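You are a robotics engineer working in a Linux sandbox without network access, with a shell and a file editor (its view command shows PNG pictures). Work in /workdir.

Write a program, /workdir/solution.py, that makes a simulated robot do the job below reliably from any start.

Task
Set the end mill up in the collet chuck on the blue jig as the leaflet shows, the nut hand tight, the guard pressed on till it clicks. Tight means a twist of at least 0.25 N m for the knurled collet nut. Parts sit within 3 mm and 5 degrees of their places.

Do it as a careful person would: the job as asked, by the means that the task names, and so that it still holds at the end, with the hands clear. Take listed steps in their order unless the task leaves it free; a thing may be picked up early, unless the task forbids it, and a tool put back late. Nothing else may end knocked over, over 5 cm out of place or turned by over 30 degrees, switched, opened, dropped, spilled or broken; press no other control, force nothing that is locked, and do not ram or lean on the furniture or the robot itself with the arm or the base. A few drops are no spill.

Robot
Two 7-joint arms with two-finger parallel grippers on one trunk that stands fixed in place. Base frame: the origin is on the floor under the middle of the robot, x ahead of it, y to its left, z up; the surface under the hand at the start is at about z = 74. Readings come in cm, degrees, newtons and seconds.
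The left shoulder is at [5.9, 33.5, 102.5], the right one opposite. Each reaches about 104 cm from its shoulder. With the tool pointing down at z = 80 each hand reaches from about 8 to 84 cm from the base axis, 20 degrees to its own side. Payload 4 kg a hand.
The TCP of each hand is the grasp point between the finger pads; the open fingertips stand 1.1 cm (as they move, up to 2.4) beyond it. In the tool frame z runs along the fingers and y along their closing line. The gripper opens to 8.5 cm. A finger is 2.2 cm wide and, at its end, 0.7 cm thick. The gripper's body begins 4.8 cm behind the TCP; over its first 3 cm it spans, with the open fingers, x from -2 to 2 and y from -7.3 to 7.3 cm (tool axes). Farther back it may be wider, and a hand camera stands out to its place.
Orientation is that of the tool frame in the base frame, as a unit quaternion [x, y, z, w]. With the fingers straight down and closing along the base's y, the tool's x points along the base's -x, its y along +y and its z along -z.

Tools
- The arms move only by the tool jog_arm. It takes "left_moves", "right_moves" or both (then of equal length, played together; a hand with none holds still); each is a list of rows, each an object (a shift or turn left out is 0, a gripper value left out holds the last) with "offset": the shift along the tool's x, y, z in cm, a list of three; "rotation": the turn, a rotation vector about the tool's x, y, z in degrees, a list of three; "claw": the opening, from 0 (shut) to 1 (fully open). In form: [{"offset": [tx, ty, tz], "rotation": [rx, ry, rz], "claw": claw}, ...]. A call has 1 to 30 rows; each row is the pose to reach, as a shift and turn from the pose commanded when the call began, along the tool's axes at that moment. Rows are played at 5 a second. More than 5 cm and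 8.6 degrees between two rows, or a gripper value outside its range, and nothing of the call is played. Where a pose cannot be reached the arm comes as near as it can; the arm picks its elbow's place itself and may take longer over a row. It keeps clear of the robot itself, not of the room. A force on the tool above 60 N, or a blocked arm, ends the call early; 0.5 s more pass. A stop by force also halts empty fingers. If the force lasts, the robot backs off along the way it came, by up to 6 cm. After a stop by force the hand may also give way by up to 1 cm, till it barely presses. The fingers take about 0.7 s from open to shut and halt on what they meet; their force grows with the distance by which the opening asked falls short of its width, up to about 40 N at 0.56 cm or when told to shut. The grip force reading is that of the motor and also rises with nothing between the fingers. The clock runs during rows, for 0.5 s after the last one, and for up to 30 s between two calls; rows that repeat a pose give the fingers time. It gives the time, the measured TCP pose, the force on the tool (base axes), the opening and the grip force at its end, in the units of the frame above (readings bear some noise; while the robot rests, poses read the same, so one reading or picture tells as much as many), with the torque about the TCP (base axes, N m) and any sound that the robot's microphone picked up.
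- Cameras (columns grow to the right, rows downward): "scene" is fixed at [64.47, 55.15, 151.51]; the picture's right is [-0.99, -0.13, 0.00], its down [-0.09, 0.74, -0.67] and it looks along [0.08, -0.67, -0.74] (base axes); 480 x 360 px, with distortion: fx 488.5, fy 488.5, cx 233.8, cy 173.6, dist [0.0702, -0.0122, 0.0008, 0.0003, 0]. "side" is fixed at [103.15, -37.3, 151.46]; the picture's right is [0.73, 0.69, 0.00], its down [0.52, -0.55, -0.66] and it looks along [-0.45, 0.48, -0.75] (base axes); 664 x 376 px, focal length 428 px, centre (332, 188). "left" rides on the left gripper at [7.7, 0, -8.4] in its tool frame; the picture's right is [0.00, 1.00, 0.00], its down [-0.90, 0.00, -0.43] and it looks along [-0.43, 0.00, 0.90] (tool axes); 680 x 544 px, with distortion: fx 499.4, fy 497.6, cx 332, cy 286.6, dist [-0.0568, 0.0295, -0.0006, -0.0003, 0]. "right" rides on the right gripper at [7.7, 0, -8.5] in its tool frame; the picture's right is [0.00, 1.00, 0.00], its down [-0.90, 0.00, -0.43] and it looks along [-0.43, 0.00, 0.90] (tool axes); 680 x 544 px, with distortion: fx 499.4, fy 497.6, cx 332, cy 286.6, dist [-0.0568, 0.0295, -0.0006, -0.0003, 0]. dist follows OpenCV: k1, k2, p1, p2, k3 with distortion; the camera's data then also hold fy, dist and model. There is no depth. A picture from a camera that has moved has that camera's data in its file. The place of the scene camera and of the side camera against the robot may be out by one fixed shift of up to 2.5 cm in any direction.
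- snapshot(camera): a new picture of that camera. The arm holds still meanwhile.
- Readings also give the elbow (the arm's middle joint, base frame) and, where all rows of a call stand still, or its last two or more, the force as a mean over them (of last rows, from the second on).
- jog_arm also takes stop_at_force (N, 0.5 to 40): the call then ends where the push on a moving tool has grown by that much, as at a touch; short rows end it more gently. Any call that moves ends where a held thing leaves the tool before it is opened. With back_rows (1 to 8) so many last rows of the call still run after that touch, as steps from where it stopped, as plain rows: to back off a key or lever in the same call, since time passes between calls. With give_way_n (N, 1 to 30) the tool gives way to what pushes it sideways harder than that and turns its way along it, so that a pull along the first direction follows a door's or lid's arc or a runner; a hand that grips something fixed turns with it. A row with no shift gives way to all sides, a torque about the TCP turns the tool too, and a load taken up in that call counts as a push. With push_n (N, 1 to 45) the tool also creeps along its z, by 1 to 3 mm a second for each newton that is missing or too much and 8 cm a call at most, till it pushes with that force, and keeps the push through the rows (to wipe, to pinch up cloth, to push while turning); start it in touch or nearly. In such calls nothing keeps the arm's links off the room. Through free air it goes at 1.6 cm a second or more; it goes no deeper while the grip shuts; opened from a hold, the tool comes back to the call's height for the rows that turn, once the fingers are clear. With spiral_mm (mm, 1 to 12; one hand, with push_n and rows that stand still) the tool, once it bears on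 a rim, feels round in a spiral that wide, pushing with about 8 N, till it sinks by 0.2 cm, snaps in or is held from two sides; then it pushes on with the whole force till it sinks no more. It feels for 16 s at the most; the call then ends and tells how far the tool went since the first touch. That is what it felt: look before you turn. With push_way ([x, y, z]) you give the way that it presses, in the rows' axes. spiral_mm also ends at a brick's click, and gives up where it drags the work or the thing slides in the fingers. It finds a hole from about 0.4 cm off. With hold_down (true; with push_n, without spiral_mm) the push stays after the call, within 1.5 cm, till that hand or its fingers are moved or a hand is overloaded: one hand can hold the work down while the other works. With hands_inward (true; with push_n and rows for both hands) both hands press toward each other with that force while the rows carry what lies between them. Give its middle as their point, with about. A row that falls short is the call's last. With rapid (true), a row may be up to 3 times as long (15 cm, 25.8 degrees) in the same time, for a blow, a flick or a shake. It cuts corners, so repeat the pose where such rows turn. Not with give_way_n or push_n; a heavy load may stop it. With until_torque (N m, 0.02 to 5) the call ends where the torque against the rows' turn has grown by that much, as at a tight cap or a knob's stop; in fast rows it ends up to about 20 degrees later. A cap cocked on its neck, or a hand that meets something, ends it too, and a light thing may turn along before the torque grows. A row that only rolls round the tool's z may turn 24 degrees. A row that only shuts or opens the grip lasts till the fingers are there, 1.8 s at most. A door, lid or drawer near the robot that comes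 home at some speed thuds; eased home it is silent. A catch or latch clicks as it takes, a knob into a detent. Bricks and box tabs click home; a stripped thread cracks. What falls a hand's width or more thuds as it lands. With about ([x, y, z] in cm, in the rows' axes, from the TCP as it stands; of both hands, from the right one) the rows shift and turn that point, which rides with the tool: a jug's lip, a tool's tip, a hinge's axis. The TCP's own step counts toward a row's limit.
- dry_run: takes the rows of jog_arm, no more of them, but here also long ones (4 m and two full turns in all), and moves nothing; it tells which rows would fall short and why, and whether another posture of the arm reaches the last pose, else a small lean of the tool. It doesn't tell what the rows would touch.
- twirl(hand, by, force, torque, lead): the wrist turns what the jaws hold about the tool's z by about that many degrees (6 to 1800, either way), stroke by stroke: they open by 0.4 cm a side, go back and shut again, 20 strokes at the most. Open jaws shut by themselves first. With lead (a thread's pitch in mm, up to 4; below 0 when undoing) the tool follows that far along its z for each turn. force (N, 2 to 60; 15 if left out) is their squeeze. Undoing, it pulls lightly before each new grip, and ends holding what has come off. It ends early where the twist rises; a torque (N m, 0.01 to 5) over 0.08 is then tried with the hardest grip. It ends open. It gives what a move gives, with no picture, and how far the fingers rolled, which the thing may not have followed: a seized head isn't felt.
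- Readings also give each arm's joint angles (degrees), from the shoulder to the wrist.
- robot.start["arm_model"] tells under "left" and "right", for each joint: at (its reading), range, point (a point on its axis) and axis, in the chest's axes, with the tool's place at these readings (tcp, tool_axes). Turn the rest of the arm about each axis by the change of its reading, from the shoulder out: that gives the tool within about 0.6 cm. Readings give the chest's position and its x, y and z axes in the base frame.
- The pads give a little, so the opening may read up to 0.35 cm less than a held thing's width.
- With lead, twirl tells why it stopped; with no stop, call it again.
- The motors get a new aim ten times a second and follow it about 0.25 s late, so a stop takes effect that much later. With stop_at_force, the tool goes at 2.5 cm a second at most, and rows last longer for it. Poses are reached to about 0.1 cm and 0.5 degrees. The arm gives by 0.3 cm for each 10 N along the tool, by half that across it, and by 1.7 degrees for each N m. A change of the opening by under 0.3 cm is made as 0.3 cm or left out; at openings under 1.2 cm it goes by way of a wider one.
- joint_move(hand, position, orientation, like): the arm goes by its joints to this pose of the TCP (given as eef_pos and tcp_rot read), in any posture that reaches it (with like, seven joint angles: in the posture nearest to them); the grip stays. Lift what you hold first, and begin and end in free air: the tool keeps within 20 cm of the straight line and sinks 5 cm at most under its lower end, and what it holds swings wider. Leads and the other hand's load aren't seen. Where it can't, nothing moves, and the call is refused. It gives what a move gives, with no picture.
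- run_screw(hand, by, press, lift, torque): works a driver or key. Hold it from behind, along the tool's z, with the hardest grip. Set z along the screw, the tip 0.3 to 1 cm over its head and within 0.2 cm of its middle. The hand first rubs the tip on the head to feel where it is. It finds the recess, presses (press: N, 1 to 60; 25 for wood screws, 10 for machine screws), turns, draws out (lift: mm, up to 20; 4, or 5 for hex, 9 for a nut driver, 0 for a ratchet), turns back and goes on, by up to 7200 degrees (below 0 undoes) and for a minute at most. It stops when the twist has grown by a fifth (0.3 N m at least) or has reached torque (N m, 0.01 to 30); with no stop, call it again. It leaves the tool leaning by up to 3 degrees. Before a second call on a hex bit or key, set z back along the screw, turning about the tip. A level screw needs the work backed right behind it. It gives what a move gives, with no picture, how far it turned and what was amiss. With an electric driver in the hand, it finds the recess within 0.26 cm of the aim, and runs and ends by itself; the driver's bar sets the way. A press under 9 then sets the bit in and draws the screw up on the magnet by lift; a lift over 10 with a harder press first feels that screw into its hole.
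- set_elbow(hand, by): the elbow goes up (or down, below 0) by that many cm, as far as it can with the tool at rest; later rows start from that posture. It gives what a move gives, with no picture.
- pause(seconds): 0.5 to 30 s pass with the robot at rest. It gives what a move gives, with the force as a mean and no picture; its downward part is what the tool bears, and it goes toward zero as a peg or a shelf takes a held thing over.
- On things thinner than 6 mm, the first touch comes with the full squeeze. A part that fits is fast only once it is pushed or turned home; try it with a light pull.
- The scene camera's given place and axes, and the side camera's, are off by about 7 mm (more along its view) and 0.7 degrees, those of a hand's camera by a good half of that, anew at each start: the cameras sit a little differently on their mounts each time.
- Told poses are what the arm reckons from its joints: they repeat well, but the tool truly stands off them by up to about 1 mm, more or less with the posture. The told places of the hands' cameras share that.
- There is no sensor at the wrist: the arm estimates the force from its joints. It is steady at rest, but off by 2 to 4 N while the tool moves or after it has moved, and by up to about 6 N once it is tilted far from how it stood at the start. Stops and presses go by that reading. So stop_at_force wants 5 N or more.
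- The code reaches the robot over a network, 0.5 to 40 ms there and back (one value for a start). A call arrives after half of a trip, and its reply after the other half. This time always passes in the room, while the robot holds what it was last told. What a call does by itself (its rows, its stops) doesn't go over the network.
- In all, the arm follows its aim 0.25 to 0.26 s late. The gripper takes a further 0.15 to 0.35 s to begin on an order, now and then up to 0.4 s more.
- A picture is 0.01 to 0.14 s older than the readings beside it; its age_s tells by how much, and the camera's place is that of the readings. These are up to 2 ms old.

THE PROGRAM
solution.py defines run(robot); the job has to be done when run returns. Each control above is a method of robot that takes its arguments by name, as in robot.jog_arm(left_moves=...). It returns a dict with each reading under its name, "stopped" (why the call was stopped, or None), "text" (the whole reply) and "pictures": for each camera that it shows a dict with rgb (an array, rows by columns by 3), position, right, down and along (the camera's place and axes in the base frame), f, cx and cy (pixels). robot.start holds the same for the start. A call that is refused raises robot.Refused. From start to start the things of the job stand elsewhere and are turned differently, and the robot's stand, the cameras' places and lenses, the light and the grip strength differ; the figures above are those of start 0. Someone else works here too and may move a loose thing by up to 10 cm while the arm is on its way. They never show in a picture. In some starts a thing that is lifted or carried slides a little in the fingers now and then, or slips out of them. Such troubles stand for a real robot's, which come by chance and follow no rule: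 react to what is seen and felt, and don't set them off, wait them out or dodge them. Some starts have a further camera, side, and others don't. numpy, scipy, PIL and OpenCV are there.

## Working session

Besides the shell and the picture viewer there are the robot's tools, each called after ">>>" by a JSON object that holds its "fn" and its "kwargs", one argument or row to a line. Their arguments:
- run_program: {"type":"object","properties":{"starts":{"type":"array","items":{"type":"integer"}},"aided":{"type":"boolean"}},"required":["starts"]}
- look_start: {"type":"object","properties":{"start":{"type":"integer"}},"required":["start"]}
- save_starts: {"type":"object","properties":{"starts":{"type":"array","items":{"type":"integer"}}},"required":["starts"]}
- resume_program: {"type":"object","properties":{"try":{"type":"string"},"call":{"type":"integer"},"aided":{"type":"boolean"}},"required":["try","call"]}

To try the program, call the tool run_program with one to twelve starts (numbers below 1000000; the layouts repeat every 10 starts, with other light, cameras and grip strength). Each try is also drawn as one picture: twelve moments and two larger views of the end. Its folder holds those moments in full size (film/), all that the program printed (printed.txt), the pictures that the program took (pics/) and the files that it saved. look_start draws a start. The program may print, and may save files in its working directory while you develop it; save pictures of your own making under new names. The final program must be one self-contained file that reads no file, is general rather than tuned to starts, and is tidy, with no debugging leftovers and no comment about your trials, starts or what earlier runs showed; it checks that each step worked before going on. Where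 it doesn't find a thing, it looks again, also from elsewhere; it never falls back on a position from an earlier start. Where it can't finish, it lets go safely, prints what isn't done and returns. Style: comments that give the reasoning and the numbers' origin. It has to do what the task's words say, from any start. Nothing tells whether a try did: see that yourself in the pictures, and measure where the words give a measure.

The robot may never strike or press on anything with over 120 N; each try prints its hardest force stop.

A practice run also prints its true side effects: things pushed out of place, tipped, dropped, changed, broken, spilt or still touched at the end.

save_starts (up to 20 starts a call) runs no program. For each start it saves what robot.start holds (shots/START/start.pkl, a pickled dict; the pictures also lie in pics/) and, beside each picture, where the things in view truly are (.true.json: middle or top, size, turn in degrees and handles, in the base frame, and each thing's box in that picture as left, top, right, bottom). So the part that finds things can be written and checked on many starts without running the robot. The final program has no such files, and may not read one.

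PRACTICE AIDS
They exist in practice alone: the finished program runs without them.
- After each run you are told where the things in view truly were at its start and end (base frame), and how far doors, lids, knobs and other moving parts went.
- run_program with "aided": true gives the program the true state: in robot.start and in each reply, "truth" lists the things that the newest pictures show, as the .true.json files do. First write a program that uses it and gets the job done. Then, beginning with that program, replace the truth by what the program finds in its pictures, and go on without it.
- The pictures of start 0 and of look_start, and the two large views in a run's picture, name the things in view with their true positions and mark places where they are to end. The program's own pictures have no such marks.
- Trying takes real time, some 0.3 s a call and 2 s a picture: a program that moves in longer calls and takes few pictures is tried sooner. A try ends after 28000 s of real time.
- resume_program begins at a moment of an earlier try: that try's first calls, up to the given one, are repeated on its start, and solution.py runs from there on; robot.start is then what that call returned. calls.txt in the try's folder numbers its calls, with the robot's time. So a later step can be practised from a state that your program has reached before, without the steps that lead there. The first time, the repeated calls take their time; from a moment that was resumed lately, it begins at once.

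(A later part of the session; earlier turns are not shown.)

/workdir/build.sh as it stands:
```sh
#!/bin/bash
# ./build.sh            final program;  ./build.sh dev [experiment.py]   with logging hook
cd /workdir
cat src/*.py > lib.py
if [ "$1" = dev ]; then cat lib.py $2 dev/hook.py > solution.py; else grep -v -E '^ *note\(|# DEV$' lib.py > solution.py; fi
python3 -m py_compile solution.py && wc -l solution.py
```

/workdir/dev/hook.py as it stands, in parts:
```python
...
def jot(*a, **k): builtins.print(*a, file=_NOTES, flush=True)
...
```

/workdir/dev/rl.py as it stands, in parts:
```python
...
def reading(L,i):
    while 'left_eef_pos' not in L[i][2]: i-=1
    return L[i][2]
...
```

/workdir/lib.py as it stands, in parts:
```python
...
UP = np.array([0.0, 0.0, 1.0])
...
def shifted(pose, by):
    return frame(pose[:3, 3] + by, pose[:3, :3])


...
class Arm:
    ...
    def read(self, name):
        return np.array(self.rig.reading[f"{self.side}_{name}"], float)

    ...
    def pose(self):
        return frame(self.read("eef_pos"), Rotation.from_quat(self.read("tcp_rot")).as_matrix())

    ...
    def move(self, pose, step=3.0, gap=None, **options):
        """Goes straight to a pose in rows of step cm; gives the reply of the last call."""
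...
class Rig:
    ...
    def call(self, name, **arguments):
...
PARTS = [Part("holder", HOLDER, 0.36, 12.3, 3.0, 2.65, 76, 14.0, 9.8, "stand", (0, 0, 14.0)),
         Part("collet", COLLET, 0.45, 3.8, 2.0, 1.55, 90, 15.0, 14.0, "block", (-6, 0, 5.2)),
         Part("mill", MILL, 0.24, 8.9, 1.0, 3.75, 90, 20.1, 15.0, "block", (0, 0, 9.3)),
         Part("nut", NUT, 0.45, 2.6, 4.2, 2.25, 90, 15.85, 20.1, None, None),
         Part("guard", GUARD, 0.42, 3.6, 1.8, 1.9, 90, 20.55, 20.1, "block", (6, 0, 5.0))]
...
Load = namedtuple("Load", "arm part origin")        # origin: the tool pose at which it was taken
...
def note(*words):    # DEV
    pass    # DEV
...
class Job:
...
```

```bash
cd /workdir; cat dev/pp.sh; awk '/mill measured/{f=1} f' runs/032_start41/notes.txt | cut -c1-235 | head -75
```

```text
#!/bin/bash
# compact view of a run's printout
grep -v -E "surveyed|stopped in row . \(right hand\): the torque|stopped in row .. \(right hand\): the torque" runs/$1*/notes.txt | cut -c1-${2:-200}
[96 371s] mill measured 0.45 @[ 70.56 -22.27  83.18] yaw -0.0 axis [-0.  0.]   T [70.7, -22.2, 78.8] -78.0 0 [74.4, 83.3]
[96 395s] plan 5.41 right 49.92 @[ 70.16 -22.74  82.18] yaw 50.0 axis [ 0.27  0.32 -0.91] then @[72.66  1.45 93.02] yaw 60.0 axis [ 0.21  0.37 -0.91]
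[99 403s] block measured 0.92 @[ 70.58 -22.24  73.87] yaw -78.0 axis [-0.  0.]   T [70.7, -22.2, 75.3] -78.0 0 [74.0, 76.6]
[99 403s] mill measured 0.55 @[ 70.61 -22.25  83.17] yaw -0.0 axis [-0.   0.1]   T [70.7, -22.2, 78.8] -78.0 0 [74.4, 83.3]
[102 407s] mill gap 1.00   T [70.6, -22.2, 78.8] -78.0 0 [74.4, 83.3]
[106 420s] mill held 0.55 @[ 72.86   1.92 100.04] yaw 9.8 axis [-0.8 -1.6] [72.99  2.17 91.15] expected [72.93  2.02 90.98]   T [72.9, 2.0, 95.7] -68.0 0 [91.3, 100.2]
   >> 108 ['stopped in row 5 (right hand): the force on the tool changed by as much as was asked']
[108 424s] mill lowered @[72.96  1.91 97.86] yaw 9.9 axis [-0.2  0.3] to go [-0.01 -0.07  3.94] [1.5 0.8 0.8]   T [73.0, 1.9, 93.4] -68.0 2 [89.0, 97.9]
[111 429s] mill held 0.52 @[73.06  2.03 99.89] yaw 10.4 axis [0.8 1.1] [72.93  1.86 91.  ] expected [72.93  1.9  90.89]   T [73.0, 2.0, 95.4] -68.0 2 [90.9, 99.9]
   >> 113 ['stopped in row 7 (right hand): the force on the tool changed by as much as was asked']
[113 433s] mill lowered @[72.87  2.1  97.95] yaw 9.9 axis [-0.2 -0.3] to go [-0.02  0.05  4.03] [ 0.7 -0.3 -1.3]   T [72.9, 2.2, 93.5] -68.0 0 [89.0, 97.9]
[116 437s] mill held 0.51 @[72.96  1.99 99.83] yaw 9.9 axis [ 0.3 -0. ] [72.92  2.   90.93] expected [72.9   1.92 90.87]   T [73.0, 2.0, 95.3] -68.0 1 [90.8, 99.8]
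   >> 118 ['stopped in row 6 (right hand): the force on the tool changed by as much as was asked']
[118 441s] mill lowered @[72.94  1.84 97.96] yaw 9.9 axis [-0.4 -0.2] to go [-0.04 -0.    4.04] [ 1.2  2.  -1.1]   T [73.0, 1.8, 93.4] -68.0 1 [89.0, 97.9]
[121 445s] mill held 0.50 @[72.99  2.03 99.64] yaw 9.9 axis [0.6 0.9] [72.9   1.88 90.74] expected [72.86  1.89 90.78]   T [72.9, 1.9, 95.1] -67.0 1 [90.7, 99.6]
   >> 123 ['stopped in row 7 (right hand): the force on the tool changed by as much as was asked']
[123 449s] mill lowered @[73.14  2.13 97.98] yaw 9.8 axis [-0.3 -0.1] to go [0.07 0.01 4.06] [0.  1.4 0.1]   T [73.2, 2.1, 93.4] -67.0 0 [89.0, 97.9]
[126 454s] mill held 0.52 @[72.93  1.94 99.76] yaw 10.3 axis [ 0.3 -0.2] [72.88  1.96 90.86] expected [72.87  1.93 90.83]   T [72.9, 2.0, 95.3] -67.0 1 [90.8, 99.7]
   >> 128 ['stopped in row 6 (right hand): the force on the tool changed by as much as was asked']
[128 458s] mill lowered @[72.81  1.92 97.99] yaw 9.8 axis [ 0.4 -0.1] to go [ 0.04 -0.03  4.07] [ 0.1  0.2 -0.1]   T [72.8, 2.0, 93.4] -67.0 1 [89.0, 97.9]
[131 463s] mill held 0.52 @[72.85  2.03 99.79] yaw 10.2 axis [-0.4  0.1] [72.91  2.02 90.89] expected [72.89  1.97 90.83]   T [72.9, 2.0, 95.3] -67.0 1 [90.8, 99.7]
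   >> 133 ['stopped in row 6 (right hand): the force on the tool changed by as much as was asked']
[133 467s] mill lowered @[73.26  1.88 98.  ] yaw 9.8 axis [-0.1 -0.3] to go [0.1  0.02 4.08] [-0.7  0.9  1.8]   T [73.3, 1.9, 93.5] -67.0 1 [89.0, 97.9]
[136 473s] mill held 0.50 @[72.95  1.84 99.82] yaw 10.3 axis [-0.   0.2] [72.95  1.81 90.92] expected [72.96  1.82 90.94]   T [72.9, 1.9, 95.3] -67.0 1 [90.8, 99.8]
   >> 138 ['stopped in row 6 (right hand): the force on the tool changed by as much as was asked']
[138 478s] mill lowered @[72.82  2.31 97.92] yaw 9.8 axis [-0.1  0.2] to go [-0.08  0.09  4.  ] [ 0.   0.2 -1.2]   T [72.8, 2.3, 93.5] -67.0 1 [89.0, 97.9]
[141 483s] mill held 0.53 @[72.97  2.   99.81] yaw 10.3 axis [ 0.5 -0.2] [72.89  2.02 90.91] expected [72.88  1.95 90.82]   T [72.9, 2.0, 95.3] -67.0 1 [90.8, 99.8]
   >> 143 ['stopped in row 6 (right hand): the force on the tool changed by as much as was asked']
[143 487s] mill lowered @[72.91  1.72 97.96] yaw 9.7 axis [-0.  -0.1] to go [ 0.07 -0.03  4.04] [1.2 1.2 0.6]   T [72.9, 1.7, 93.4] -67.0 1 [89.0, 97.9]
[146 491s] mill held 0.58 @[72.9   1.99 99.78] yaw 10.3 axis [0.2 1. ] [72.87  1.84 90.88] expected [72.88  1.9  90.86]   T [72.9, 1.9, 95.3] -67.0 1 [90.8, 99.7]
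   >> 148 ['stopped in row 7 (right hand): the force on the tool changed by as much as was asked']
[148 495s] mill lowered @[73.31  2.06 98.03] yaw 9.7 axis [-0.2 -0.2] to go [ 0.08 -0.02  4.11] [0.1 0.  0.6]   T [73.3, 2.1, 93.5] -66.0 0 [89.0, 97.9]
[151 499s] mill held 0.54 @[72.93  1.98 99.74] yaw 10.2 axis [ 0.3 -0.2] [72.88  2.02 90.84] expected [72.85  1.97 90.86]   T [72.9, 2.0, 95.2] -66.0 1 [90.8, 99.7]
   >> 153 ['stopped in row 6 (right hand): the force on the tool changed by as much as was asked']
[153 503s] mill lowered @[72.67  2.14 97.95] yaw 10.1 axis [0.3 0.4] to go [-0.02  0.04  4.03] [-0.6 -0.1  1. ]   T [72.7, 2.1, 93.5] -66.0 1 [89.0, 97.9]
[154 504s] 
** To put the mill in place: the mill does not go in.
   >> 158 ['stopped in row 22 (right hand): the force on the tool changed by as much as was asked']
   >> 159 ['heard: thud']
[163 527s] block surveyed 0.93 @[ 70.52 -22.19  73.89] yaw 102.0 axis [0. 0.]   T [70.6, -22.2, 75.3] -78.0 0 [74.0, 76.6]
[163 529s] nut surveyed 0.76 @[57.73 -4.95 76.6 ] yaw 5.6 axis [-0. -0.]   T [57.8, -5.0, 75.3] -102.0 0 [74.0, 76.6]
[166 572s] mill candidate 0.53 [ 82.06 -19.67  74.36] [-0.19  0.98  0.  ]   T [82.2, -19.6, 74.5] 12.0 90 [73.9, 75.1]
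[166 572s] mill candidate 0.15 [ 70.26 -22.39  78.72] [-0.02  0.    1.  ]   T [82.2, -19.6, 74.5] 12.0 90 [73.9, 75.1]
[166 572s] mill candidate 0.12 [72.95 -4.3  74.87] [-1.   -0.    0.01]   T [82.2, -19.6, 74.5] 12.0 90 [73.9, 75.1]
[169 583s] stand surveyed 0.39 @[89.72 -0.37 74.  ] yaw 84.1 axis [-0.  0.]   T [73.3, 25.2, 78.4] -105.0 0 [74.0, 82.8]
[169 584s] block surveyed 0.92 @[ 70.5  -22.23  73.9 ] yaw 102.0 axis [-0. -0.]   T [70.6, -22.2, 75.3] -78.0 0 [74.0, 76.6]
[169 584s] nut surveyed 0.22 @[75.86 -2.89 76.59] yaw 2.8 axis [-0.  0.]   T [57.8, -5.0, 75.3] -102.0 0 [74.0, 76.6]
[176 608s] mill candidate 0.73 [ 82.18 -19.61  74.44] [-0.2   0.98  0.  ]   T [82.2, -19.6, 74.5] 12.0 90 [73.9, 75.1]
[176 608s] mill candidate -0.01 [ 83.7  -19.48  78.46] [-0.  0.  1.]   T [82.2, -19.6, 74.5] 12.0 90 [73.9, 75.1]
[176 608s] mill found 0.73 @[ 81.27 -15.25  74.44] yaw 101.7 axis [-0.2   0.98  0.  ] [ 82.18 -19.61  74.44] False   T [82.2, -19.6, 74.5] 12.0 90 [73.9, 75.1]
[176 609s] mill nudge @[ 84.02 -23.51  76.69] yaw 0.0 axis [ 0.57  0.   -0.82] @[ 75.98 -13.94  76.69] yaw 0.0 axis [ 0.57  0.   -0.82]   T [82.2, -19.6, 74.5] 12.0 90 [73.9, 75.1]
[187 648s] stand surveyed 0.57 @[72.49  0.84 73.99] yaw -0.0 axis [0. 0.]   T [73.3, 25.2, 78.4] -105.0 0 [74.0, 82.8]
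[187 648s] block surveyed 0.90 @[ 70.52 -22.2   73.93] yaw 102.0 axis [-0. -0.]   T [70.6, -22.2, 75.3] -78.0 0 [74.0, 76.6]
[187 649s] nut surveyed 0.39 @[58.59 -5.66 76.6 ] yaw -5.7 axis [-0.  0.]   T [57.8, -5.0, 75.3] -102.0 0 [74.0, 76.6]
[190 667s] mill candidate 0.59 [ 76.45 -18.64  74.42] [-0.26  0.96  0.  ]   T [76.6, -18.5, 74.5] -165.0 90 [73.9, 75.1]
[190 667s] mill candidate 0.41 [88.56 -5.1  74.55] [-0.99  0.11 -0.  ]   T [76.6, -18.5, 74.5] -165.0 90 [73.9, 75.1]
[190 667s] mill candidate 0.08 [84.47 -4.25 78.44] [-0. -0.  1.]   T [76.6, -18.5, 74.5] -165.0 90 [73.9, 75.1]
[193 685s] stand surveyed 0.31 @[88.02  2.21 74.  ] yaw 22.5 axis [-0.  0.]   T [73.3, 25.2, 78.4] -105.0 0 [74.0, 82.8]
[193 685s] block surveyed 0.92 @[ 70.52 -22.24  73.94] yaw 102.1 axis [-0.  0.]   T [70.6, -22.2, 75.3] -78.0 0 [74.0, 76.6]
[193 686s] nut surveyed 0.26 @[89.58  3.98 76.59] yaw -5.6 axis [ 0. -0.]   T [57.8, -5.0, 75.3] -102.0 0 [74.0, 76.6]
[200 713s] mill candidate 0.73 [ 76.64 -18.53  74.45] [-0.26  0.97  0.  ]   T [76.6, -18.5, 74.5] -165.0 90 [73.9, 75.1]
[200 713s] mill candidate 0.04 [ 76.12 -17.    78.46] [ 0.  0. -1.]   T [76.6, -18.5, 74.5] -165.0 90 [73.9, 75.1]
[200 713s] mill found 0.73 @[ 75.48 -14.23  74.45] yaw 105.1 axis [-0.26  0.97  0.  ] [ 76.64 -18.53  74.45] False   T [76.6, -18.5, 74.5] -165.0 90 [73.9, 75.1]
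[200 716s] mill nudge @[ 77.07 -24.46  76.85] yaw 30.0 axis [ 0.22  0.13 -0.97] @[ 75.59 -16.09  76.85] yaw 30.0 axis [ 0.22  0.13 -0.97]   T [76.6, -18.5, 74.5] -165.0 90 [73.9, 75.1]
[211 757s] stand surveyed 0.46 @[72.46  1.07 74.  ] yaw -0.0 axis [-0. -0.]   T [73.3, 25.2, 78.4] -105.0 0 [74.0, 82.8]
[211 758s] block surveyed 0.90 @[ 70.51 -22.22  73.95] yaw 102.1 axis [ 0. -0.]   T [70.6, -22.2, 75.3] -78.0 0 [74.0, 76.6]
[211 758s] nut surveyed 0.73 @[57.69 -4.99 76.6 ] yaw -2.8 axis [ 0. -0.]   T [57.8, -5.0, 75.3] -102.0 0 [74.0, 76.6]
[214 778s] mill candidate 0.68 [ 74.21 -10.96  74.45] [-0.33  0.94  0.  ]   T [74.2, -10.9, 74.5] -160.0 90 [73.9, 75.1]
[214 778s] mill candidate 0.40 [88.55 -5.27 74.44] [-0.97  0.24  0.  ]   T [74.2, -10.9, 74.5] -160.0 90 [73.9, 75.1]
[214 778s] mill candidate 0.18 [84.37 -4.56 78.44] [ 0. -0. -1.]   T [74.2, -10.9, 74.5] -160.0 90 [73.9, 75.1]
[217 795s] stand surveyed 0.44 @[73.47  1.2  74.02] yaw -0.1 axis [ 0. -0.]   T [73.3, 25.2, 78.4] -105.0 0 [74.0, 82.8]
[217 796s] block surveyed 0.89 @[ 70.52 -22.21  73.99] yaw 102.0 axis [-0.  0.]   T [70.6, -22.2, 75.3] -78.0 0 [74.0, 76.6]
[217 796s] nut surveyed 0.84 @[57.74 -5.02 76.62] yaw -5.6 axis [ 0. -0.]   T [57.8, -5.0, 75.3] -102.0 0 [74.0, 76.6]
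[224 822s] mill candidate 0.66 [ 74.22 -10.98  74.44] [-0.34  0.94  0.  ]   T [74.2, -10.9, 74.5] -160.0 90 [73.9, 75.1]
[224 822s] mill candidate 0.01 [ 75.71 -12.22  78.44] [-0.  0. -1.]   T [74.2, -10.9, 74.5] -160.0 90 [73.9, 75.1]
```

```bash
cd /workdir && for s in 44 45; do grep -n -E 'holder|calibrated|>>' runs/032_start$s/notes.txt | cut -c1-250 | head -36; echo; done
```

```text
8:[34 99s] calibrated [0.78 0.78 0.82 0.79 0.87 0.84 0.9  0.87] @[73.07  1.96 73.94] yaw 179.8 axis [-0. -0.] [-0.25  0.2  -0.13  0.35  0.29 -0.06] [ 0.23  0.15  0.78  0.21  0.18 -0.04]
14:[36 144s] holder measured 0.75 @[71.66 22.28 87.91] yaw -88.8 axis [-0.  -0.2]   T [71.7, 22.3, 81.8] -89.0 0 [75.7, 88.0]
17:[40 186s] holder measured 0.84 @[71.64 22.25 87.96] yaw -88.7 axis [-0.  -0.3]   T [71.7, 22.3, 81.8] -89.0 0 [75.7, 88.0]
18:[43 190s] holder gap 2.96   T [71.7, 22.3, 81.8] -89.0 0 [75.7, 88.0]
19:[48 205s] holder held 0.69 @[73.18  1.9  98.09] yaw -95.7 axis [-1.7  2.1] [73.54  1.44 85.81] expected [73.17  1.85 85.72]   T [73.3, 1.7, 91.9] -92.0 2 [85.6, 98.2]
20:[53 216s] holder held 0.68 @[73.14  1.99 98.04] yaw -87.0 axis [ 0.2 -0.2] [73.11  2.04 85.74] expected [73.2   1.94 85.73]   T [73.1, 2.1, 91.9] -87.0 1 [85.7, 98.1]
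21:   >> 56 ['stopped in row 7 (left hand): the force on the tool changed by as much as was asked']
22:[56 226s] holder lowered @[73.03  1.91 88.51] yaw -90.3 axis [-0.2 -0.3] to go [-0.04 -0.05  0.68] [-0.2 -0.8 -0.7]   T [73.0, 2.1, 82.3] -91.0 1 [76.1, 88.5]
23:   >> 58 ['stopped in row 6 (left hand): the force on the tool changed by as much as was asked']
24:[58 228s] holder lowered @[73.06  1.92 88.43] yaw -87.7 axis [-0.1 -0.1] to go [-0.01 -0.04  0.6 ] [ 0.   0.2 -3.6]   T [73.1, 2.0, 82.2] -90.0 1 [76.0, 88.4]
25:   >> 60 ['stopped in row 7 (left hand): the force on the tool changed by as much as was asked']
26:[60 231s] holder lowered @[73.07  1.94 88.77] yaw -92.6 axis [-0.2  0.2] to go [-0.   -0.02  0.93] [ 0.9 -1.3 -1.2]   T [73.0, 2.1, 82.5] -95.0 1 [76.3, 88.7]
27:   >> 62 ['stopped in row 6 (left hand): the force on the tool changed by as much as was asked']
28:[62 234s] holder lowered @[73.11  2.01 88.4 ] yaw -85.4 axis [0.1 0.4] to go [0.04 0.05 0.56] [-0.4 -0.5 -3.7]   T [73.0, 2.0, 82.2] -88.0 1 [76.0, 88.4]
29:   >> 64 ['stopped in row 8 (left hand): the force on the tool changed by as much as was asked']
30:[64 238s] holder lowered @[73.14  1.83 88.83] yaw -94.8 axis [-1.   0.2] to go [ 0.06 -0.13  1.  ] [ 0.6 -0.9 -0.9]   T [73.1, 2.0, 82.6] -98.0 1 [76.4, 88.8]
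31:[71 256s] holder inspected 0.61 @[73.17  1.5  88.74] yaw -94.0 axis [ 0.3 -2.4] [ 0.1  -0.46  0.8 ]   T [73.1, 1.9, 82.5] -95.0 4 [76.2, 88.8]
33:** To put the holder in place: the holder does not sit right.
38:[74 288s] holder measured 0.77 @[73.23  1.6  88.66] yaw -93.1 axis [ 0.3 -2.4]   T [73.1, 1.9, 82.5] -95.0 4 [76.2, 88.8]
40:[77 318s] holder measured 0.71 @[73.2   1.58 88.63] yaw -96.6 axis [ 0.2 -2.4]   T [73.1, 1.9, 82.5] -95.0 4 [76.2, 88.8]
41:[80 321s] holder gap 2.92   T [73.1, 1.9, 82.5] -95.0 4 [76.2, 88.9]
42:[85 333s] holder held 0.66 @[73.09  2.18 98.02] yaw -96.7 axis [-0.9  1.2] [73.29  1.91 85.73] expected [73.17  2.01 85.75]   T [73.1, 2.0, 91.8] -94.0 1 [85.6, 98.0]
43:[90 343s] holder held 0.65 @[73.09  1.94 98.08] yaw -89.6 axis [0.2 0.4] [73.04  1.85 85.79] expected [73.05  1.8  85.72]   T [72.9, 1.9, 91.9] -88.0 1 [85.7, 98.0]
44:[93 355s] holder lowered @[73.03  1.93 88.1 ] yaw -90.3 axis [-0.1 -0. ] to go [-0.04 -0.03  0.27] [-1.4 -1.  -0.3]   T [73.0, 2.0, 81.9] -89.0 0 [75.7, 88.0]
45:[100 372s] holder inspected 0.64 @[72.95  1.93 88.05] yaw 92.9 axis [-0.6 -0.1] [-0.12 -0.03  0.12]   T [73.0, 2.0, 81.8] -89.0 0 [75.7, 88.0]
70:   >> 143 ['stopped in row 7 (right hand): the force on the tool changed by as much as was asked']
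73:   >> 148 ['stopped in row 6 (right hand): the force on the tool changed by as much as was asked']
88:   >> 178 ['stopped in row 15 (right hand): the force on the tool changed by as much as was asked']
105:   >> 247 ['stopped in row 4 (right hand): the torque grew by the amount asked']
107:   >> 251 ['stopped in row 3 (right hand): the torque grew by the amount asked']
109:   >> 255 ['stopped in row 3 (right hand): the torque grew by the amount asked']
122:   >> 279 ['stopped in row 7 (right hand): the force on the tool changed by as much as was asked']
127:   >> 298 ['heard: snap']

7:[35 110s] calibrated [0.83 0.81 0.85 0.83 0.87 0.84 0.9  0.86] @[72.94  1.92 73.94] yaw 179.8 axis [ 0. -0.] [-0.27  0.26 -0.2  -0.04 -0.15 -0.12] [ 0.16 -0.18  0.03  0.13  0.13 -0.15]
13:[37 174s] holder measured 0.87 @[60.23  9.18 87.94] yaw -76.0 axis [-0.  -0.1]   T [60.3, 9.2, 81.8] -76.0 0 [75.7, 88.0]
16:[41 215s] holder measured 0.89 @[60.24  9.24 87.97] yaw -76.1 axis [-0.2 -0. ]   T [60.3, 9.2, 81.8] -76.0 0 [75.7, 88.0]
17:[44 219s] holder gap 3.00   T [60.3, 9.2, 81.8] -76.0 0 [75.7, 88.0]
18:[50 233s] holder held 0.68 @[72.86  2.06 98.19] yaw -81.0 axis [-1.4  1.9] [73.15  1.64 85.9 ] expected [72.92  1.99 85.83]   T [73.1, 2.0, 92.0] -90.0 1 [85.7, 98.2]
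19:[55 245s] holder held 0.66 @[72.96  1.95 97.93] yaw -80.6 axis [ 0.1 -0.1] [72.94  1.98 85.63] expected [72.93  1.93 85.65]   T [73.0, 2.1, 91.8] -80.0 1 [85.6, 98.0]
20:[60 255s] holder held 0.67 @[72.9   1.87 97.95] yaw -70.1 axis [-0.2  0.3] [72.95  1.81 85.65] expected [72.91  1.84 85.65]   T [73.0, 2.0, 91.8] -69.0 1 [85.6, 98.0]
21:   >> 63 ['stopped in row 6 (left hand): the force on the tool changed by as much as was asked']
22:[63 264s] holder lowered @[72.92  1.84 88.86] yaw -70.4 axis [0.  0.1] to go [-0.02 -0.07  1.02] [-0.8 -1.8 -1. ]   T [73.0, 2.0, 82.7] -70.0 0 [76.5, 88.8]
23:   >> 65 ['stopped in row 7 (left hand): the force on the tool changed by as much as was asked']
24:[65 267s] holder lowered @[72.98  1.91 88.85] yaw -67.8 axis [-0.3  0.1] to go [ 0.04 -0.01  1.01] [ 0.5 -1.2 -1.2]   T [73.1, 2.0, 82.7] -67.0 0 [76.5, 88.8]
25:   >> 67 ['stopped in row 6 (left hand): the force on the tool changed by as much as was asked']
26:[67 270s] holder lowered @[72.97  1.89 88.86] yaw -72.5 axis [0.1 0.1] to go [ 0.04 -0.02  1.02] [ 0.7 -0.6 -1.7]   T [73.0, 2.0, 82.7] -72.0 1 [76.5, 88.8]
27:   >> 69 ['stopped in row 6 (left hand): the force on the tool changed by as much as was asked']
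28:[69 272s] holder lowered @[72.92  1.97 88.87] yaw -65.4 axis [-0.2 -0.1] to go [-0.02  0.05  1.03] [ 0.3 -1.4 -0.6]   T [73.0, 2.1, 82.7] -65.0 0 [76.5, 88.8]
29:   >> 71 ['stopped in row 6 (left hand): the force on the tool changed by as much as was asked']
30:[71 275s] holder lowered @[73.01  1.88 88.86] yaw -74.9 axis [-0.1 -0. ] to go [ 0.07 -0.03  1.02] [ 0.  -1.4 -0.6]   T [73.1, 2.0, 82.7] -75.0 0 [76.5, 88.8]
31:[78 292s] holder inspected 0.70 @[73.03  1.91 88.83] yaw 105.7 axis [-0.4 -0.1] [ 0.1  -0.01  0.89]   T [73.1, 2.0, 82.7] -75.0 0 [76.5, 88.8]
33:** To put the holder in place: the holder does not sit right.
38:[81 322s] holder measured 0.81 @[73.1   1.96 88.79] yaw 104.8 axis [-0.4 -0.1]   T [73.1, 2.0, 82.7] -75.0 0 [76.5, 88.8]
40:[84 341s] holder measured 0.82 @[73.07  2.   88.79] yaw 105.3 axis [-0.4 -0.1]   T [73.1, 2.0, 82.7] -75.0 0 [76.5, 88.8]
41:[87 345s] holder gap 3.00   T [73.1, 2.0, 82.7] -75.0 0 [76.5, 88.8]
42:[92 359s] holder held 0.69 @[72.77  1.8  98.08] yaw 95.3 axis [-0.9  0.9] [72.97  1.6  85.79] expected [72.8   1.84 85.68]   T [72.9, 1.9, 91.9] -90.0 1 [85.7, 98.0]
43:[97 368s] holder held 0.70 @[72.95  1.94 98.09] yaw 83.7 axis [-0.3  0.4] [73.03  1.86 85.79] expected [72.94  1.86 85.76]   T [72.9, 2.0, 91.8] -96.0 1 [85.6, 98.0]
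44:[102 375s] holder held 0.65 @[73.02  2.05 98.08] yaw 89.6 axis [0.1 0. ] [73.01  2.04 85.78] expected [72.96  2.01 85.79]   T [73.0, 2.1, 91.8] -90.0 1 [85.6, 98.0]
45:[105 384s] holder lowered @[72.99  1.9  88.1 ] yaw 89.9 axis [-0.4 -0.1] to go [ 0.05 -0.01  0.26] [-0.8  0.3 -2. ]   T [73.0, 1.9, 81.9] -89.0 0 [75.7, 88.0]
46:[112 398s] holder inspected 0.69 @[72.96  1.88 88.02] yaw -89.0 axis [-0.2  0. ] [ 0.02 -0.04  0.08]   T [73.0, 2.0, 81.8] -89.0 0 [75.7, 88.0]
81:   >> 182 ['stopped in row 15 (right hand): the force on the tool changed by as much as was asked']
99:   >> 255 ['stopped in row 2 (right hand): the torque grew by the amount asked']
101:   >> 259 ['stopped in row 3 (right hand): the torque grew by the amount asked']
103:   >> 263 ['stopped in row 3 (right hand): the torque grew by the amount asked']
118:   >> 301 ['heard: snap']
```

```bash
cd /workdir && cat /tmp/b1.py; ./py /tmp/b1.py 'runs/032*'; grep -E 'collet (insp|low|held)|holder insp|calibrated' runs/032_start41/notes.txt | cut -c1-230; awk '/mill nudge/{f=1} f' runs/032_start41/notes.txt | grep -v -E 'surveyed|candidate' | cut -c1-230 | head -40
```

```text
import re,glob,numpy as np,sys
np.set_printoptions(suppress=True,precision=2,linewidth=200)
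def vec(s): return np.array(s.replace(',',' ').split(),float)
R=[]
for f in sorted(glob.glob(sys.argv[1]+'/notes.txt')):
    t=open(f).read(); m=re.search(r'calibrated \[.*?\] @\[(.*?)\]',t)
    if not m: continue
    jig=vec(m[1])[:2]; row=[jig]
    for k in ('holder','collet','mill','nut'):
        m=re.findall(k+r' inspected \S+ @\[(.*?)\].*T \[(.*?)\]',t)
        row.append(vec(m[-1][0])[:2]-jig if m else np.full(2,np.nan))
    h=re.findall(r'mill held \S+ @\[(.*?)\] yaw \S+ axis \[.*?\] \[(.*?)\] expected.*T \[(.*?)\]',t)
    row.append(np.mean([(vec(a)+vec(b))[:2]/2-vec(c)[:2] for a,b,c in h],0)-(jig-(73,2)) if h else np.full(2,np.nan))
    print(f.split('/')[1],*row,len(re.findall('mill lowered',t)),len(re.findall('nut lowered',t)),len(re.findall('guard lowered',t)),len(re.findall('collet lowered',t)),len(re.findall('holder lowered',t))); R.append(row)
print(np.nanmean(R,0).ravel(),'\n',np.nanstd(R,0).ravel())
032_start34 [73.06  2.  ] [-0.01 -0.01] [ 0.03 -0.09] [ 0.02 -0.04] [ 0.05 -0.04] [ 0.02 -0.14] 1 1 1 1 1
032_start35 [72.97  1.93] [ 0.   -0.01] [-0.04 -0.01] [-0.07  0.02] [-0.02  0.  ] [0.   0.03] 1 1 1 1 1
032_start36 [73.03  2.02] [-0.05 -0.01] [-0.07 -0.08] [0.06 0.02] [ 0.   -0.07] [ 0.09 -0.  ] 1 1 1 1 1
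032_start37 [72.97  2.03] [ 0.05 -0.01] [-0.03  0.04] [-0.03  0.11] [-0.14 -0.02] [ 0.05 -0.06] 1 1 1 1 1
032_start38 [73.04  1.97] [-0.02 -0.04] [ 0.01 -0.1 ] [-0.13 -0.11] [-0.01 -0.04] [ 0.08 -0.07] 1 1 1 1 1
032_start39 [73.02  1.93] [ 0.02 -0.02] [-0.02 -0.06] [-0.1  -0.02] [-0.12  0.02] [ 0.04 -0.02] 2 1 1 1 1
032_start40 [73.03  2.01] [-0.01  0.01] [ 0.01 -0.05] [-0.02 -0.08] [-0.04  0.  ] [ 0.06 -0.06] 3 2 1 1 1
032_start41 [72.96  1.98] [0.03 0.01] [-0.05 -0.05] [ 0.08 -0.04] [0.01 0.02] [0.04 0.02] 11 1 1 1 1
032_start42 [73.    1.95] [ 0.01 -0.01] [-0.06 -0.06] [ 0.02 -0.06] [-0.08  0.01] [0.06 0.05] 1 1 1 1 1
032_start43 [73.04  1.94] [ 0.02 -0.03] [-0.08 -0.05] [-0.01  0.05] [-0.05  0.  ] [ 0.04 -0.  ] 1 1 1 1 1
032_start44 [73.07  1.96] [-0.12 -0.03] [ 0.   -0.04] [-0.08 -0.05] [ 0.   -0.03] [ 0.02 -0.03] 3 2 2 1 6
032_start45 [72.94  1.92] [ 0.02 -0.04] [-0.13 -0.14] [-0.04  0.  ] [-0.1  -0.06] [ 0.08 -0.08] 1 2 1 1 6
[73.01  1.97 -0.01 -0.02 -0.04 -0.06 -0.02 -0.02 -0.04 -0.02  0.05 -0.03] 
 [0.04 0.04 0.04 0.02 0.04 0.04 0.06 0.06 0.06 0.03 0.03 0.05]
[36 104s] calibrated [0.83 0.81 0.84 0.83 0.81 0.8  0.87 0.85] @[72.96  1.98 73.92] yaw 180.0 axis [-0. -0.] [-0.05 -0.33 -0.3  -0.27  0.23  0.06] [ 0.3   0.22  0.14  0.22 -0.32 -0.  ]
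[65 234s] holder inspected 0.64 @[72.99  1.99 88.02] yaw 91.2 axis [-0.3  0. ] [0.02 0.   0.1 ]   T [73.0, 2.0, 81.8] -89.0 0 [75.7, 88.0]
[83 326s] collet held 0.72 @[72.88  2.01 93.79] yaw 80.0 axis [-1.4 -2.7] [72.98  2.19 89.99] expected [72.87  2.03 89.83]   T [72.9, 2.1, 91.8] 6.0 1 [89.9, 93.8]
[86 332s] collet lowered @[72.94  1.97 89.6 ] yaw 80.3 axis [ 0.2 -0.2] to go [-0.02 -0.02 -0.03] [2.1 0.7 0. ]   T [72.9, 2.0, 87.6] 7.0 1 [85.7, 89.6]
[93 344s] collet inspected 0.67 @[72.91  1.93 89.03] yaw 180.0 axis [1.2 0. ] [-0.06 -0.05  0.11]   T [73.0, 2.0, 87.1] 6.0 0 [85.2, 89.0]
[176 609s] mill nudge @[ 84.02 -23.51  76.69] yaw 0.0 axis [ 0.57  0.   -0.82] @[ 75.98 -13.94  76.69] yaw 0.0 axis [ 0.57  0.   -0.82]   T [82.2, -19.6, 74.5] 12.0 90 [73.9, 75.1]
[200 713s] mill found 0.73 @[ 75.48 -14.23  74.45] yaw 105.1 axis [-0.26  0.97  0.  ] [ 76.64 -18.53  74.45] False   T [76.6, -18.5, 74.5] -165.0 90 [73.9, 75.1]
[200 716s] mill nudge @[ 77.07 -24.46  76.85] yaw 30.0 axis [ 0.22  0.13 -0.97] @[ 75.59 -16.09  76.85] yaw 30.0 axis [ 0.22  0.13 -0.97]   T [76.6, -18.5, 74.5] -165.0 90 [73.9, 75.1]
[224 822s] mill found 0.66 @[72.72 -6.78 74.44] yaw 109.7 axis [-0.34  0.94  0.  ] [ 74.22 -10.98  74.44] False   T [74.2, -10.9, 74.5] -160.0 90 [73.9, 75.1]
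[224 826s] mill nudge @[ 77.02 -13.34  76.84] yaw 60.0 axis [ 0.13  0.22 -0.97] @[ 72.25 -10.59  76.84] yaw 60.0 axis [ 0.13  0.22 -0.97]   T [74.2, -10.9, 74.5] -160.0 90 [73.9, 75.1]
[248 949s] mill found 0.68 @[69.87 -7.67 74.47] yaw 107.9 axis [-0.31  0.95  0.  ] [ 71.23 -11.9   74.47] False   T [71.2, -11.8, 74.5] -162.0 90 [73.8, 75.2]
[248 959s] mill nudge @[ 68.49 -11.59  76.72] yaw -30.0 axis [ 0.5  -0.29 -0.82] @[71.52 -9.84 76.72] yaw -30.0 axis [ 0.5  -0.29 -0.82]   T [71.2, -11.8, 74.5] -162.0 90 [73.8, 75.2]
[272 1092s] mill found 0.62 @[73.18 -6.84 74.38] yaw 87.6 axis [-0.03  1.    0.  ] [ 73.3  -11.28  74.38] False   T [73.3, -11.2, 74.5] -178.0 90 [73.9, 75.1]
[272 1092s] plan 40.49 right 91.61 @[73.24 -8.86 76.43] yaw 91.6 axis [-0.02  0.71 -0.71] then @[ 55.   -15.58  76.55] yaw 90.0 axis [ 0.    0.71 -0.71]
[277 1124s] mill measured 0.61 @[73.11 -6.82 74.38] yaw 88.0 axis [-0.03  1.    0.  ]   T [73.3, -11.2, 74.5] -178.0 90 [73.9, 75.1]
[277 1125s] plan 40.40 right 91.82 @[73.18 -8.84 76.43] yaw 91.8 axis [-0.02  0.71 -0.71] then @[ 55.   -15.58  76.54] yaw 90.0 axis [ 0.    0.71 -0.71]
[280 1133s] mill measured 0.70 @[73.11 -6.84 74.38] yaw 88.4 axis [-0.03  1.    0.  ]   T [73.3, -11.2, 74.5] -178.0 90 [73.9, 75.1]
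[283 1137s] mill gap 0.96   T [73.3, -11.2, 74.5] -178.0 90 [73.9, 75.1]
[305 1237s] mill found 0.65 @[ 54.94 -13.45  74.46] yaw -89.8 axis [-0.  1. -0.] [ 54.95 -17.9   74.46] False   T [55.0, -17.9, 74.5] -180.0 90 [73.9, 75.1]
[305 1242s] plan 15.82 right -89.79 @[ 54.95 -16.1   76.67] yaw 90.2 axis [ 0. -0. -1.] then @[72.58 -0.19 91.37] yaw -106.8 axis [0.17 0.98 0.  ]
[309 1264s] mill measured 0.65 @[ 54.88 -13.46  74.45] yaw -89.2 axis [-0.01  1.   -0.  ]   T [55.0, -17.9, 74.5] -180.0 90 [73.9, 75.1]
[309 1269s] plan 15.97 right -89.21 @[ 54.92 -16.11  76.67] yaw 90.8 axis [ 0. -0. -1.] then @[72.58 -0.2  91.37] yaw -106.8 axis [0.17 0.98 0.  ]
[312 1279s] mill measured 0.57 @[ 54.93 -13.53  74.46] yaw -89.2 axis [-0.01  1.   -0.  ]   T [55.0, -17.9, 74.5] -180.0 90 [73.9, 75.1]
[315 1285s] mill gap 0.96   T [55.0, -17.9, 74.5] -179.0 90 [73.9, 75.1]
[321 1302s] mill held 0.69 @[72.89  2.14 99.66] yaw 80.0 axis [-0.5 -1.3] [72.97  2.34 90.76] expected [72.91  2.07 90.93]   T [73.0, 2.2, 95.3] 159.0 1 [90.9, 99.8]
[324 1314s] mill lowered @[72.96  2.01 94.02] yaw 79.7 axis [-0.2 -0.1] to go [-0.01  0.02  0.09] [ 0.8  0.4 -2.2]   T [73.0, 1.9, 89.7] 158.0 0 [85.2, 94.1]
[331 1341s] mill inspected 0.45 @[73.04  1.94 94.1 ] yaw 180.0 axis [-0.6  0.3] [ 0.07 -0.05  0.08]   T [73.0, 2.0, 89.6] 159.0 0 [85.2, 94.1]
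[331 1351s] plan 9.47 right 10.00 @[57.22 -5.08 76.91] yaw 10.0 axis [ 0.42  0.07 -0.91] then @[72.52  1.73 90.05] yaw 30.0 axis [ 0.37  0.21 -0.91]
[334 1367s] nut measured 0.90 @[57.73 -4.98 76.82] yaw -0.0 axis [ 0. -0.]   T [57.8, -5.0, 75.3] -102.0 0 [74.0, 76.6]
[334 1378s] plan 9.46 right 10.00 @[57.22 -5.07 77.1 ] yaw 10.0 axis [ 0.42  0.07 -0.91] then @[72.52  1.73 90.05] yaw 30.0 axis [ 0.37  0.21 -0.91]
[337 1400s] nut measured 0.87 @[57.73 -5.01 76.83] yaw 5.6 axis [ 0. -0.]   T [57.8, -5.0, 75.3] -102.0 0 [74.0, 76.6]
[340 1409s] nut gap 4.16   T [57.8, -5.0, 75.3] -102.0 0 [74.0, 76.6]
[344 1419s] nut held 0.82 @[72.95  2.03 98.49] yaw 19.9 axis [-0.2 -0.3] [72.96  2.04 95.89] expected [72.9   2.02 95.97]   T [73.0, 2.0, 97.1] -82.0 1 [95.8, 98.4]
[347 1436s] nut lowered @[72.94  1.97 89.94] yaw 19.9 axis [-0.1 -0.1] to go [-0.02 -0.02  0.27] [ 1.9 -1.7  2.8]   T [73.0, 2.0, 88.5] -81.0 0 [87.2, 89.8]
[354 1448s] nut inspected 0.77 @[72.96  1.96 89.87] yaw 180.0 axis [-0.5 -0.5] [-0.   -0.02  0.1 ]   T [73.0, 2.0, 88.5] -81.0 0 [87.2, 89.8]
[362 1478s] stroke 90.14 False -15.14 -0.02 4.16 24.20 [ 0.9 -1.5  2.2]
[366 1501s] stroke 179.76 False -14.62 0.18 4.16 23.60 [ 3.8 -2.2 -1.6]
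[370 1519s] stroke 269.96 False -15.20 0.06 4.16 24.20 [ 0.8  1.3 -1.8]
[374 1533s] stroke 359.70 False -14.73 -0.02 4.16 24.10 [ 2.5 -0.9  1.5]
[378 1545s] stroke 449.45 False -14.76 0.01 4.16 23.50 [ 2.2 -1.4 -1.5]
[382 1565s] stroke 539.36 False -14.91 0.12 4.16 24.00 [ 3.9 -1.6 -2.2]
[386 1581s] stroke 629.66 False -15.30 0.00 4.16 24.20 [ 4.7 -1.4  0.4]
[390 1602s] stroke 719.77 False -15.12 0.03 4.16 23.80 [4.8 0.  0.5]
[394 1633s] stroke 810.13 False -15.36 0.10 4.16 24.40 [ 4.4 -1.  -0.1]
[398 1648s] stroke 899.68 False -14.55 0.14 4.12 23.50 [ 1.9 -1.9 -1.7]
```

```bash
cd /workdir && cat dev/dv.py; cat dev/x_drop2.py
```

```text
"""offline views + overlays"""
from rl import *
from lib import *
import lib,time
class FA:
    def __init__(s,side): s.side=side; s.mount=np.eye(4)
ARMS={'left':FA('left'),'right':FA('right')}
def hands(r): return [Body(hand_shape(round(r[s+'_finger_gap'],2)),frame(r[s+'_eef_pos'],Rotation.from_quat(r[s+'_tcp_rot']).as_matrix())) for s in('left','right')]
def mk(L,i):
    side=L[i][1]['camera']; v=View(pic(L,i),side,hands(reading(L,i))[::1 if side=='left' else -1]); v.pose=v.told@ARMS[v.side].mount; v.i=i; return v
def overlay(v,bodies,others=(),size=None,sc=3,mid=None,text=''):
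    P=[v.outline(b,[o for o in list(others)+list(bodies) if o is not b]) for b in bodies]
    px=np.concatenate([v.project(p[0]) for p in P]); nm=np.concatenate([p[1] for p in P]); ag=v.agreement(px,nm)
    if mid is None: mid=(px.real.min()+px.real.max())/2+1j*(px.imag.min()+px.imag.max())/2 if len(px) else 340+270j
    if size is None: size=max(np.ptp(px.real),np.ptp(px.imag))+30 if len(px) else 400; sc=480/size
    W=int(size*sc); M=np.array([[sc,0,W/2-sc*mid.real],[0,sc,W/2-sc*mid.imag]])
    im=cv2.warpAffine(v.rgb,M,(W,W),flags=cv2.INTER_CUBIC); im=np.clip(255*(np.maximum(im,0)/255)**.75,0,255).astype(np.uint8)
    for p,a in zip(px,ag):
        q=M@[p.real,p.imag,1]; cv2.circle(im,(int(q[0]*16),int(q[1]*16)),16,(0,255,0) if a>.4 else (255,0,0),-1,cv2.LINE_AA,4)
    if getattr(v,'pose')[2,1]>0.3: im=im[::-1,::-1].copy()
    cv2.putText(im,f"{getattr(v,'i','')} {text}",(3,14),0,0.5,(255,255,0),1); return im
def showmount():
    for a in ARMS.values(): print(a.side,a.mount[:3,3],turn_of(a.mount[:3,:3]))

def cal(L,idx):
    for a in ARMS.values(): a.mount=np.eye(4)
    V=[mk(L,i) for i in idx]; jig,m=calibrate(V,frame((73.3,2.2,74)))
    for k in m: ARMS[k].mount=m[k]
    print('jig',jig[:3,3],heading_of(jig[:3,0]),np.array([scores([v],Body(JIG,jig),[])[0] for v in V]),np.array([scores([v],Body(v.hands[0].shape,shifted(v.hands[0].pose,v.pose[:3,3]-(v.told@m[v.side])[:3,3])),[])[0] for v in V])); showmount(); return jig
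def calc(n,idx=None):
    import os
    L=loadlog(n); f=f'/tmp/cal{n}.pkl'
    if idx is not None or not os.path.exists(f):
        jig=cal(L,idx); pickle.dump((jig,{k:a.mount for k,a in ARMS.items()}),open(f,'wb'))
    jig,m=pickle.load(open(f,'rb'))
    for k in m: ARMS[k].mount=m[k]
    return L,jig
class FakeRobot:
    class Refused(Exception): pass
    def __init__(s,start): s.start=start
def jobat(n,i,L=None):
    """the Job as it stood at call i of a logged run"""
    L=L or loadlog(n); job=Job(FakeRobot(L[0][2])); job.rig.reading=reading(L,i)
    d,things,mounts=pickle.load(open(path(n)+'/states.pkl','rb'))[i]
    job.__dict__.update(d); job.things={k:Body(getattr(lib,k.upper()),p) for k,p in things.items()}
    for a,m in zip(job.rig.arms,mounts): a.mount=m; ARMS[a.side].mount=m
    return L,job
_go = Job.go
DROPPED=set(globals().get('SPARE',()))
def _dropgo(self, arm, pose, load=None, make_room=True):
    if load is not None and self.load and self.load.part.name not in DROPPED:
        part=self.load.part; DROPPED.add(part.name)
        rng=np.random.default_rng(int(abs(TAP.log[0][2]['left_eef_pos'][0]*1000+TAP.log[0][2]['right_eef_pos'][1]*100))+len(DROPPED))
        lift=rng.uniform(max(part.length*.9+1,5),21); share=rng.uniform(0,.55)*(lift>12) or rng.uniform(0,.15)
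        up=shifted(arm.pose,UP*lift); arm.move(up); self.check_hold()
        arm.move(between(up,frame(np.r_[pose[:2,3],up[2,3]],pose[:3,:3]),share)); self.check_hold()
        arm.open(part.width+1.5); arm.open(0); note(part.name,'DROPPED',lift,share)
        self.check_hold()
    return _go(self, arm, pose, load, make_room)
Job.go=_dropgo
```

```bash
cd /workdir && cat > /tmp/x.py <<'EOF'
RESUME=('032_start41',113)
def run(robot):
    job=Job(robot); arm=job.rig.right; part=PARTS[2]
    job.load=Load(arm,part,arm.pose)
    base=arm.pose
    def tr():
        job.rig.robot.snapshot(camera='right'); note('mill','now',arm.pose,arm.read('ft_force'))
    tr()
    for off in [(0,0,0),(.25,0,0),(0,-.4,0),(-.15,0,0),(0.1,-.3,0)]:
        arm.move(shifted(base,np.array(off)+1.0*UP))
        r=arm.move(shifted(base,np.array(off)-1.0*UP),.25,stop_at_force=8); tr()
        if not r['stopped']: continue
        t=job.rig.reading['time_s']
        r=job.rig.call('jog_arm',right_moves=[{}]*3,push_n=8,spiral_mm=4,push_way=(-arm.pose[2,:3]).tolist())
        jot(r['time_s']-t, r['stopped']); tr()
        arm.move(shifted(arm.pose,(base[2,3]+1-arm.pose[2,3])*UP),1); tr()
EOF
./build.sh dev /tmp/x.py
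```

```text
1699 solution.py
```

>>> {"fn": "resume_program", "kwargs": {
  "try": "032_start41",
  "call": 113,
  "aided": true
}}

```text
start 41: the program ran to its end; ended at 324 s after 28 calls; force stops 0; side effects: chuck mill is still touched; picture: runs/033_start41/film.png
truly, at the start (base frame, cm): taper holder middle [73.4, 25.2, 81.8], turned -70.0 degrees; collet middle [69.5, -16.3, 77.3], turned -78.0 degrees; long end mill middle [70.7, -22.2, 78.8], turned -78.0 degrees; knurled collet nut middle [57.8, -5.0, 75.3], turned -102.0 degrees; tip guard middle [71.9, -28.1, 77.2], turned -78.0 degrees; collet block middle [70.7, -22.2, 75.3], turned -78.0 degrees; holder stand middle [73.4, 25.2, 78.4], turned -105.0 degrees
truly, at the end (base frame, cm): taper holder middle [73.0, 2.0, 81.8], turned -90.0 degrees; collet middle [73.0, 2.0, 87.1], turned 1.0 degrees; long end mill middle [73.0, 1.9, 92.5], turned -64.0 degrees; knurled collet nut middle [57.8, -5.0, 75.3], turned -102.0 degrees; tip guard middle [71.8, -28.1, 77.2], turned -78.0 degrees; holder stand middle [73.3, 25.2, 78.4], turned -105.0 degrees; leaflet middle [96.0, 15.3, 87.3], turned -96.0 degrees; collet block middle [70.6, -22.2, 75.3], turned -78.0 degrees
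```

```bash
cd /workdir && cat runs/033*/notes.txt | cut -c1-420
```

```text
[1 343s] mill now @[72.61  1.61 96.73] yaw 59.7 axis [ 0.21  0.37 -0.9 ] [ 0.7 -0.3 -1.3]   T [72.9, 2.2, 93.5] -68.0 0 [89.0, 97.9]
   >> 3 ['stopped in row 8 (right hand): the force on the tool changed by as much as was asked']
[4 350s] mill now @[72.63  1.63 96.7 ] yaw 59.7 axis [ 0.21  0.37 -0.91] [0.8 1.  0.9]   T [72.9, 2.2, 93.4] -68.0 0 [89.0, 97.9]
   >> 5 ['the right tool went since the first touch: [-0.12, -0.37, -3.81]', 'stopped in row 3 (right hand): it sank and bears again, or is held from two sides']
10.800000000000011 stopped in row 3 (right hand): it sank and bears again, or is held from two sides; the commanded pose is now the measured one
[6 377s] mill now @[72.51  1.27 92.92] yaw 60.0 axis [ 0.23  0.36 -0.9 ] [1.4 1.6 0.8]   T [72.9, 1.9, 89.7] -67.0 3 [85.2, 94.1]
[8 382s] mill now @[72.48  1.3  97.7 ] yaw 60.1 axis [ 0.23  0.36 -0.91] [-0.3  1.9 -1.4]   T [72.8, 1.9, 94.5] -67.0 3 [90.0, 98.9]
   >> 10 ['stopped in row 9 (right hand): the force on the tool changed by as much as was asked']
[11 390s] mill now @[72.95  1.6  96.78] yaw 59.6 axis [ 0.22  0.37 -0.9 ] [-0.5  0.2  0.9]   T [73.3, 2.2, 93.5] -66.0 3 [89.0, 97.9]
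   >> 12 ['the right tool went since the first touch: [-0.05, -0.01, -0.14]']
17.19999999999999 None
[13 444s] mill now @[72.87  1.57 96.61] yaw 58.8 axis [ 0.23  0.36 -0.9 ] [ 2.6 -1.4  7.8]   T [73.2, 2.1, 93.4] -65.0 3 [89.0, 97.9]
[15 447s] mill now @[72.66  1.74 96.95] yaw 59.0 axis [ 0.21  0.37 -0.9 ] [ 0.2  1.6 -1.2]   T [72.9, 2.3, 93.8] -64.0 2 [89.3, 98.2]
[18 456s] mill now @[72.55  1.17 95.69] yaw 60.0 axis [ 0.21  0.37 -0.9 ] [ 1.1  0.9 -0.2]   T [72.8, 1.8, 92.5] -63.0 2 [88.0, 97.0]
   >> 20 ['stopped in row 9 (right hand): the force on the tool changed by as much as was asked']
[21 465s] mill now @[72.49  1.61 96.63] yaw 59.8 axis [ 0.21  0.38 -0.9 ] [ 0.4  1.1 -0.4]   T [72.8, 2.2, 93.5] -64.0 2 [89.0, 97.9]
   >> 22 ['the right tool went since the first touch: [0.13, -0.44, -3.8]', 'stopped in row 3 (right hand): it sank and bears again, or is held from two sides']
7.400000000000034 stopped in row 3 (right hand): it sank and bears again, or is held from two sides; the commanded pose is now the measured one
[23 488s] mill now @[72.62  1.17 92.84] yaw 59.6 axis [ 0.21  0.38 -0.9 ] [1.3 1.3 0. ]   T [72.9, 1.8, 89.7] -64.0 3 [85.2, 94.2]
[25 494s] mill now @[72.63  1.24 97.73] yaw 59.7 axis [ 0.21  0.38 -0.9 ] [-0.2  0.7 -2.5]   T [72.9, 1.9, 94.6] -64.0 3 [90.1, 99.0]
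[28 502s] mill now @[72.67  1.26 95.62] yaw 59.8 axis [ 0.22  0.37 -0.9 ] [-0.7  1.  -1.3]   T [73.0, 1.9, 92.5] -64.0 3 [88.0, 96.9]
```

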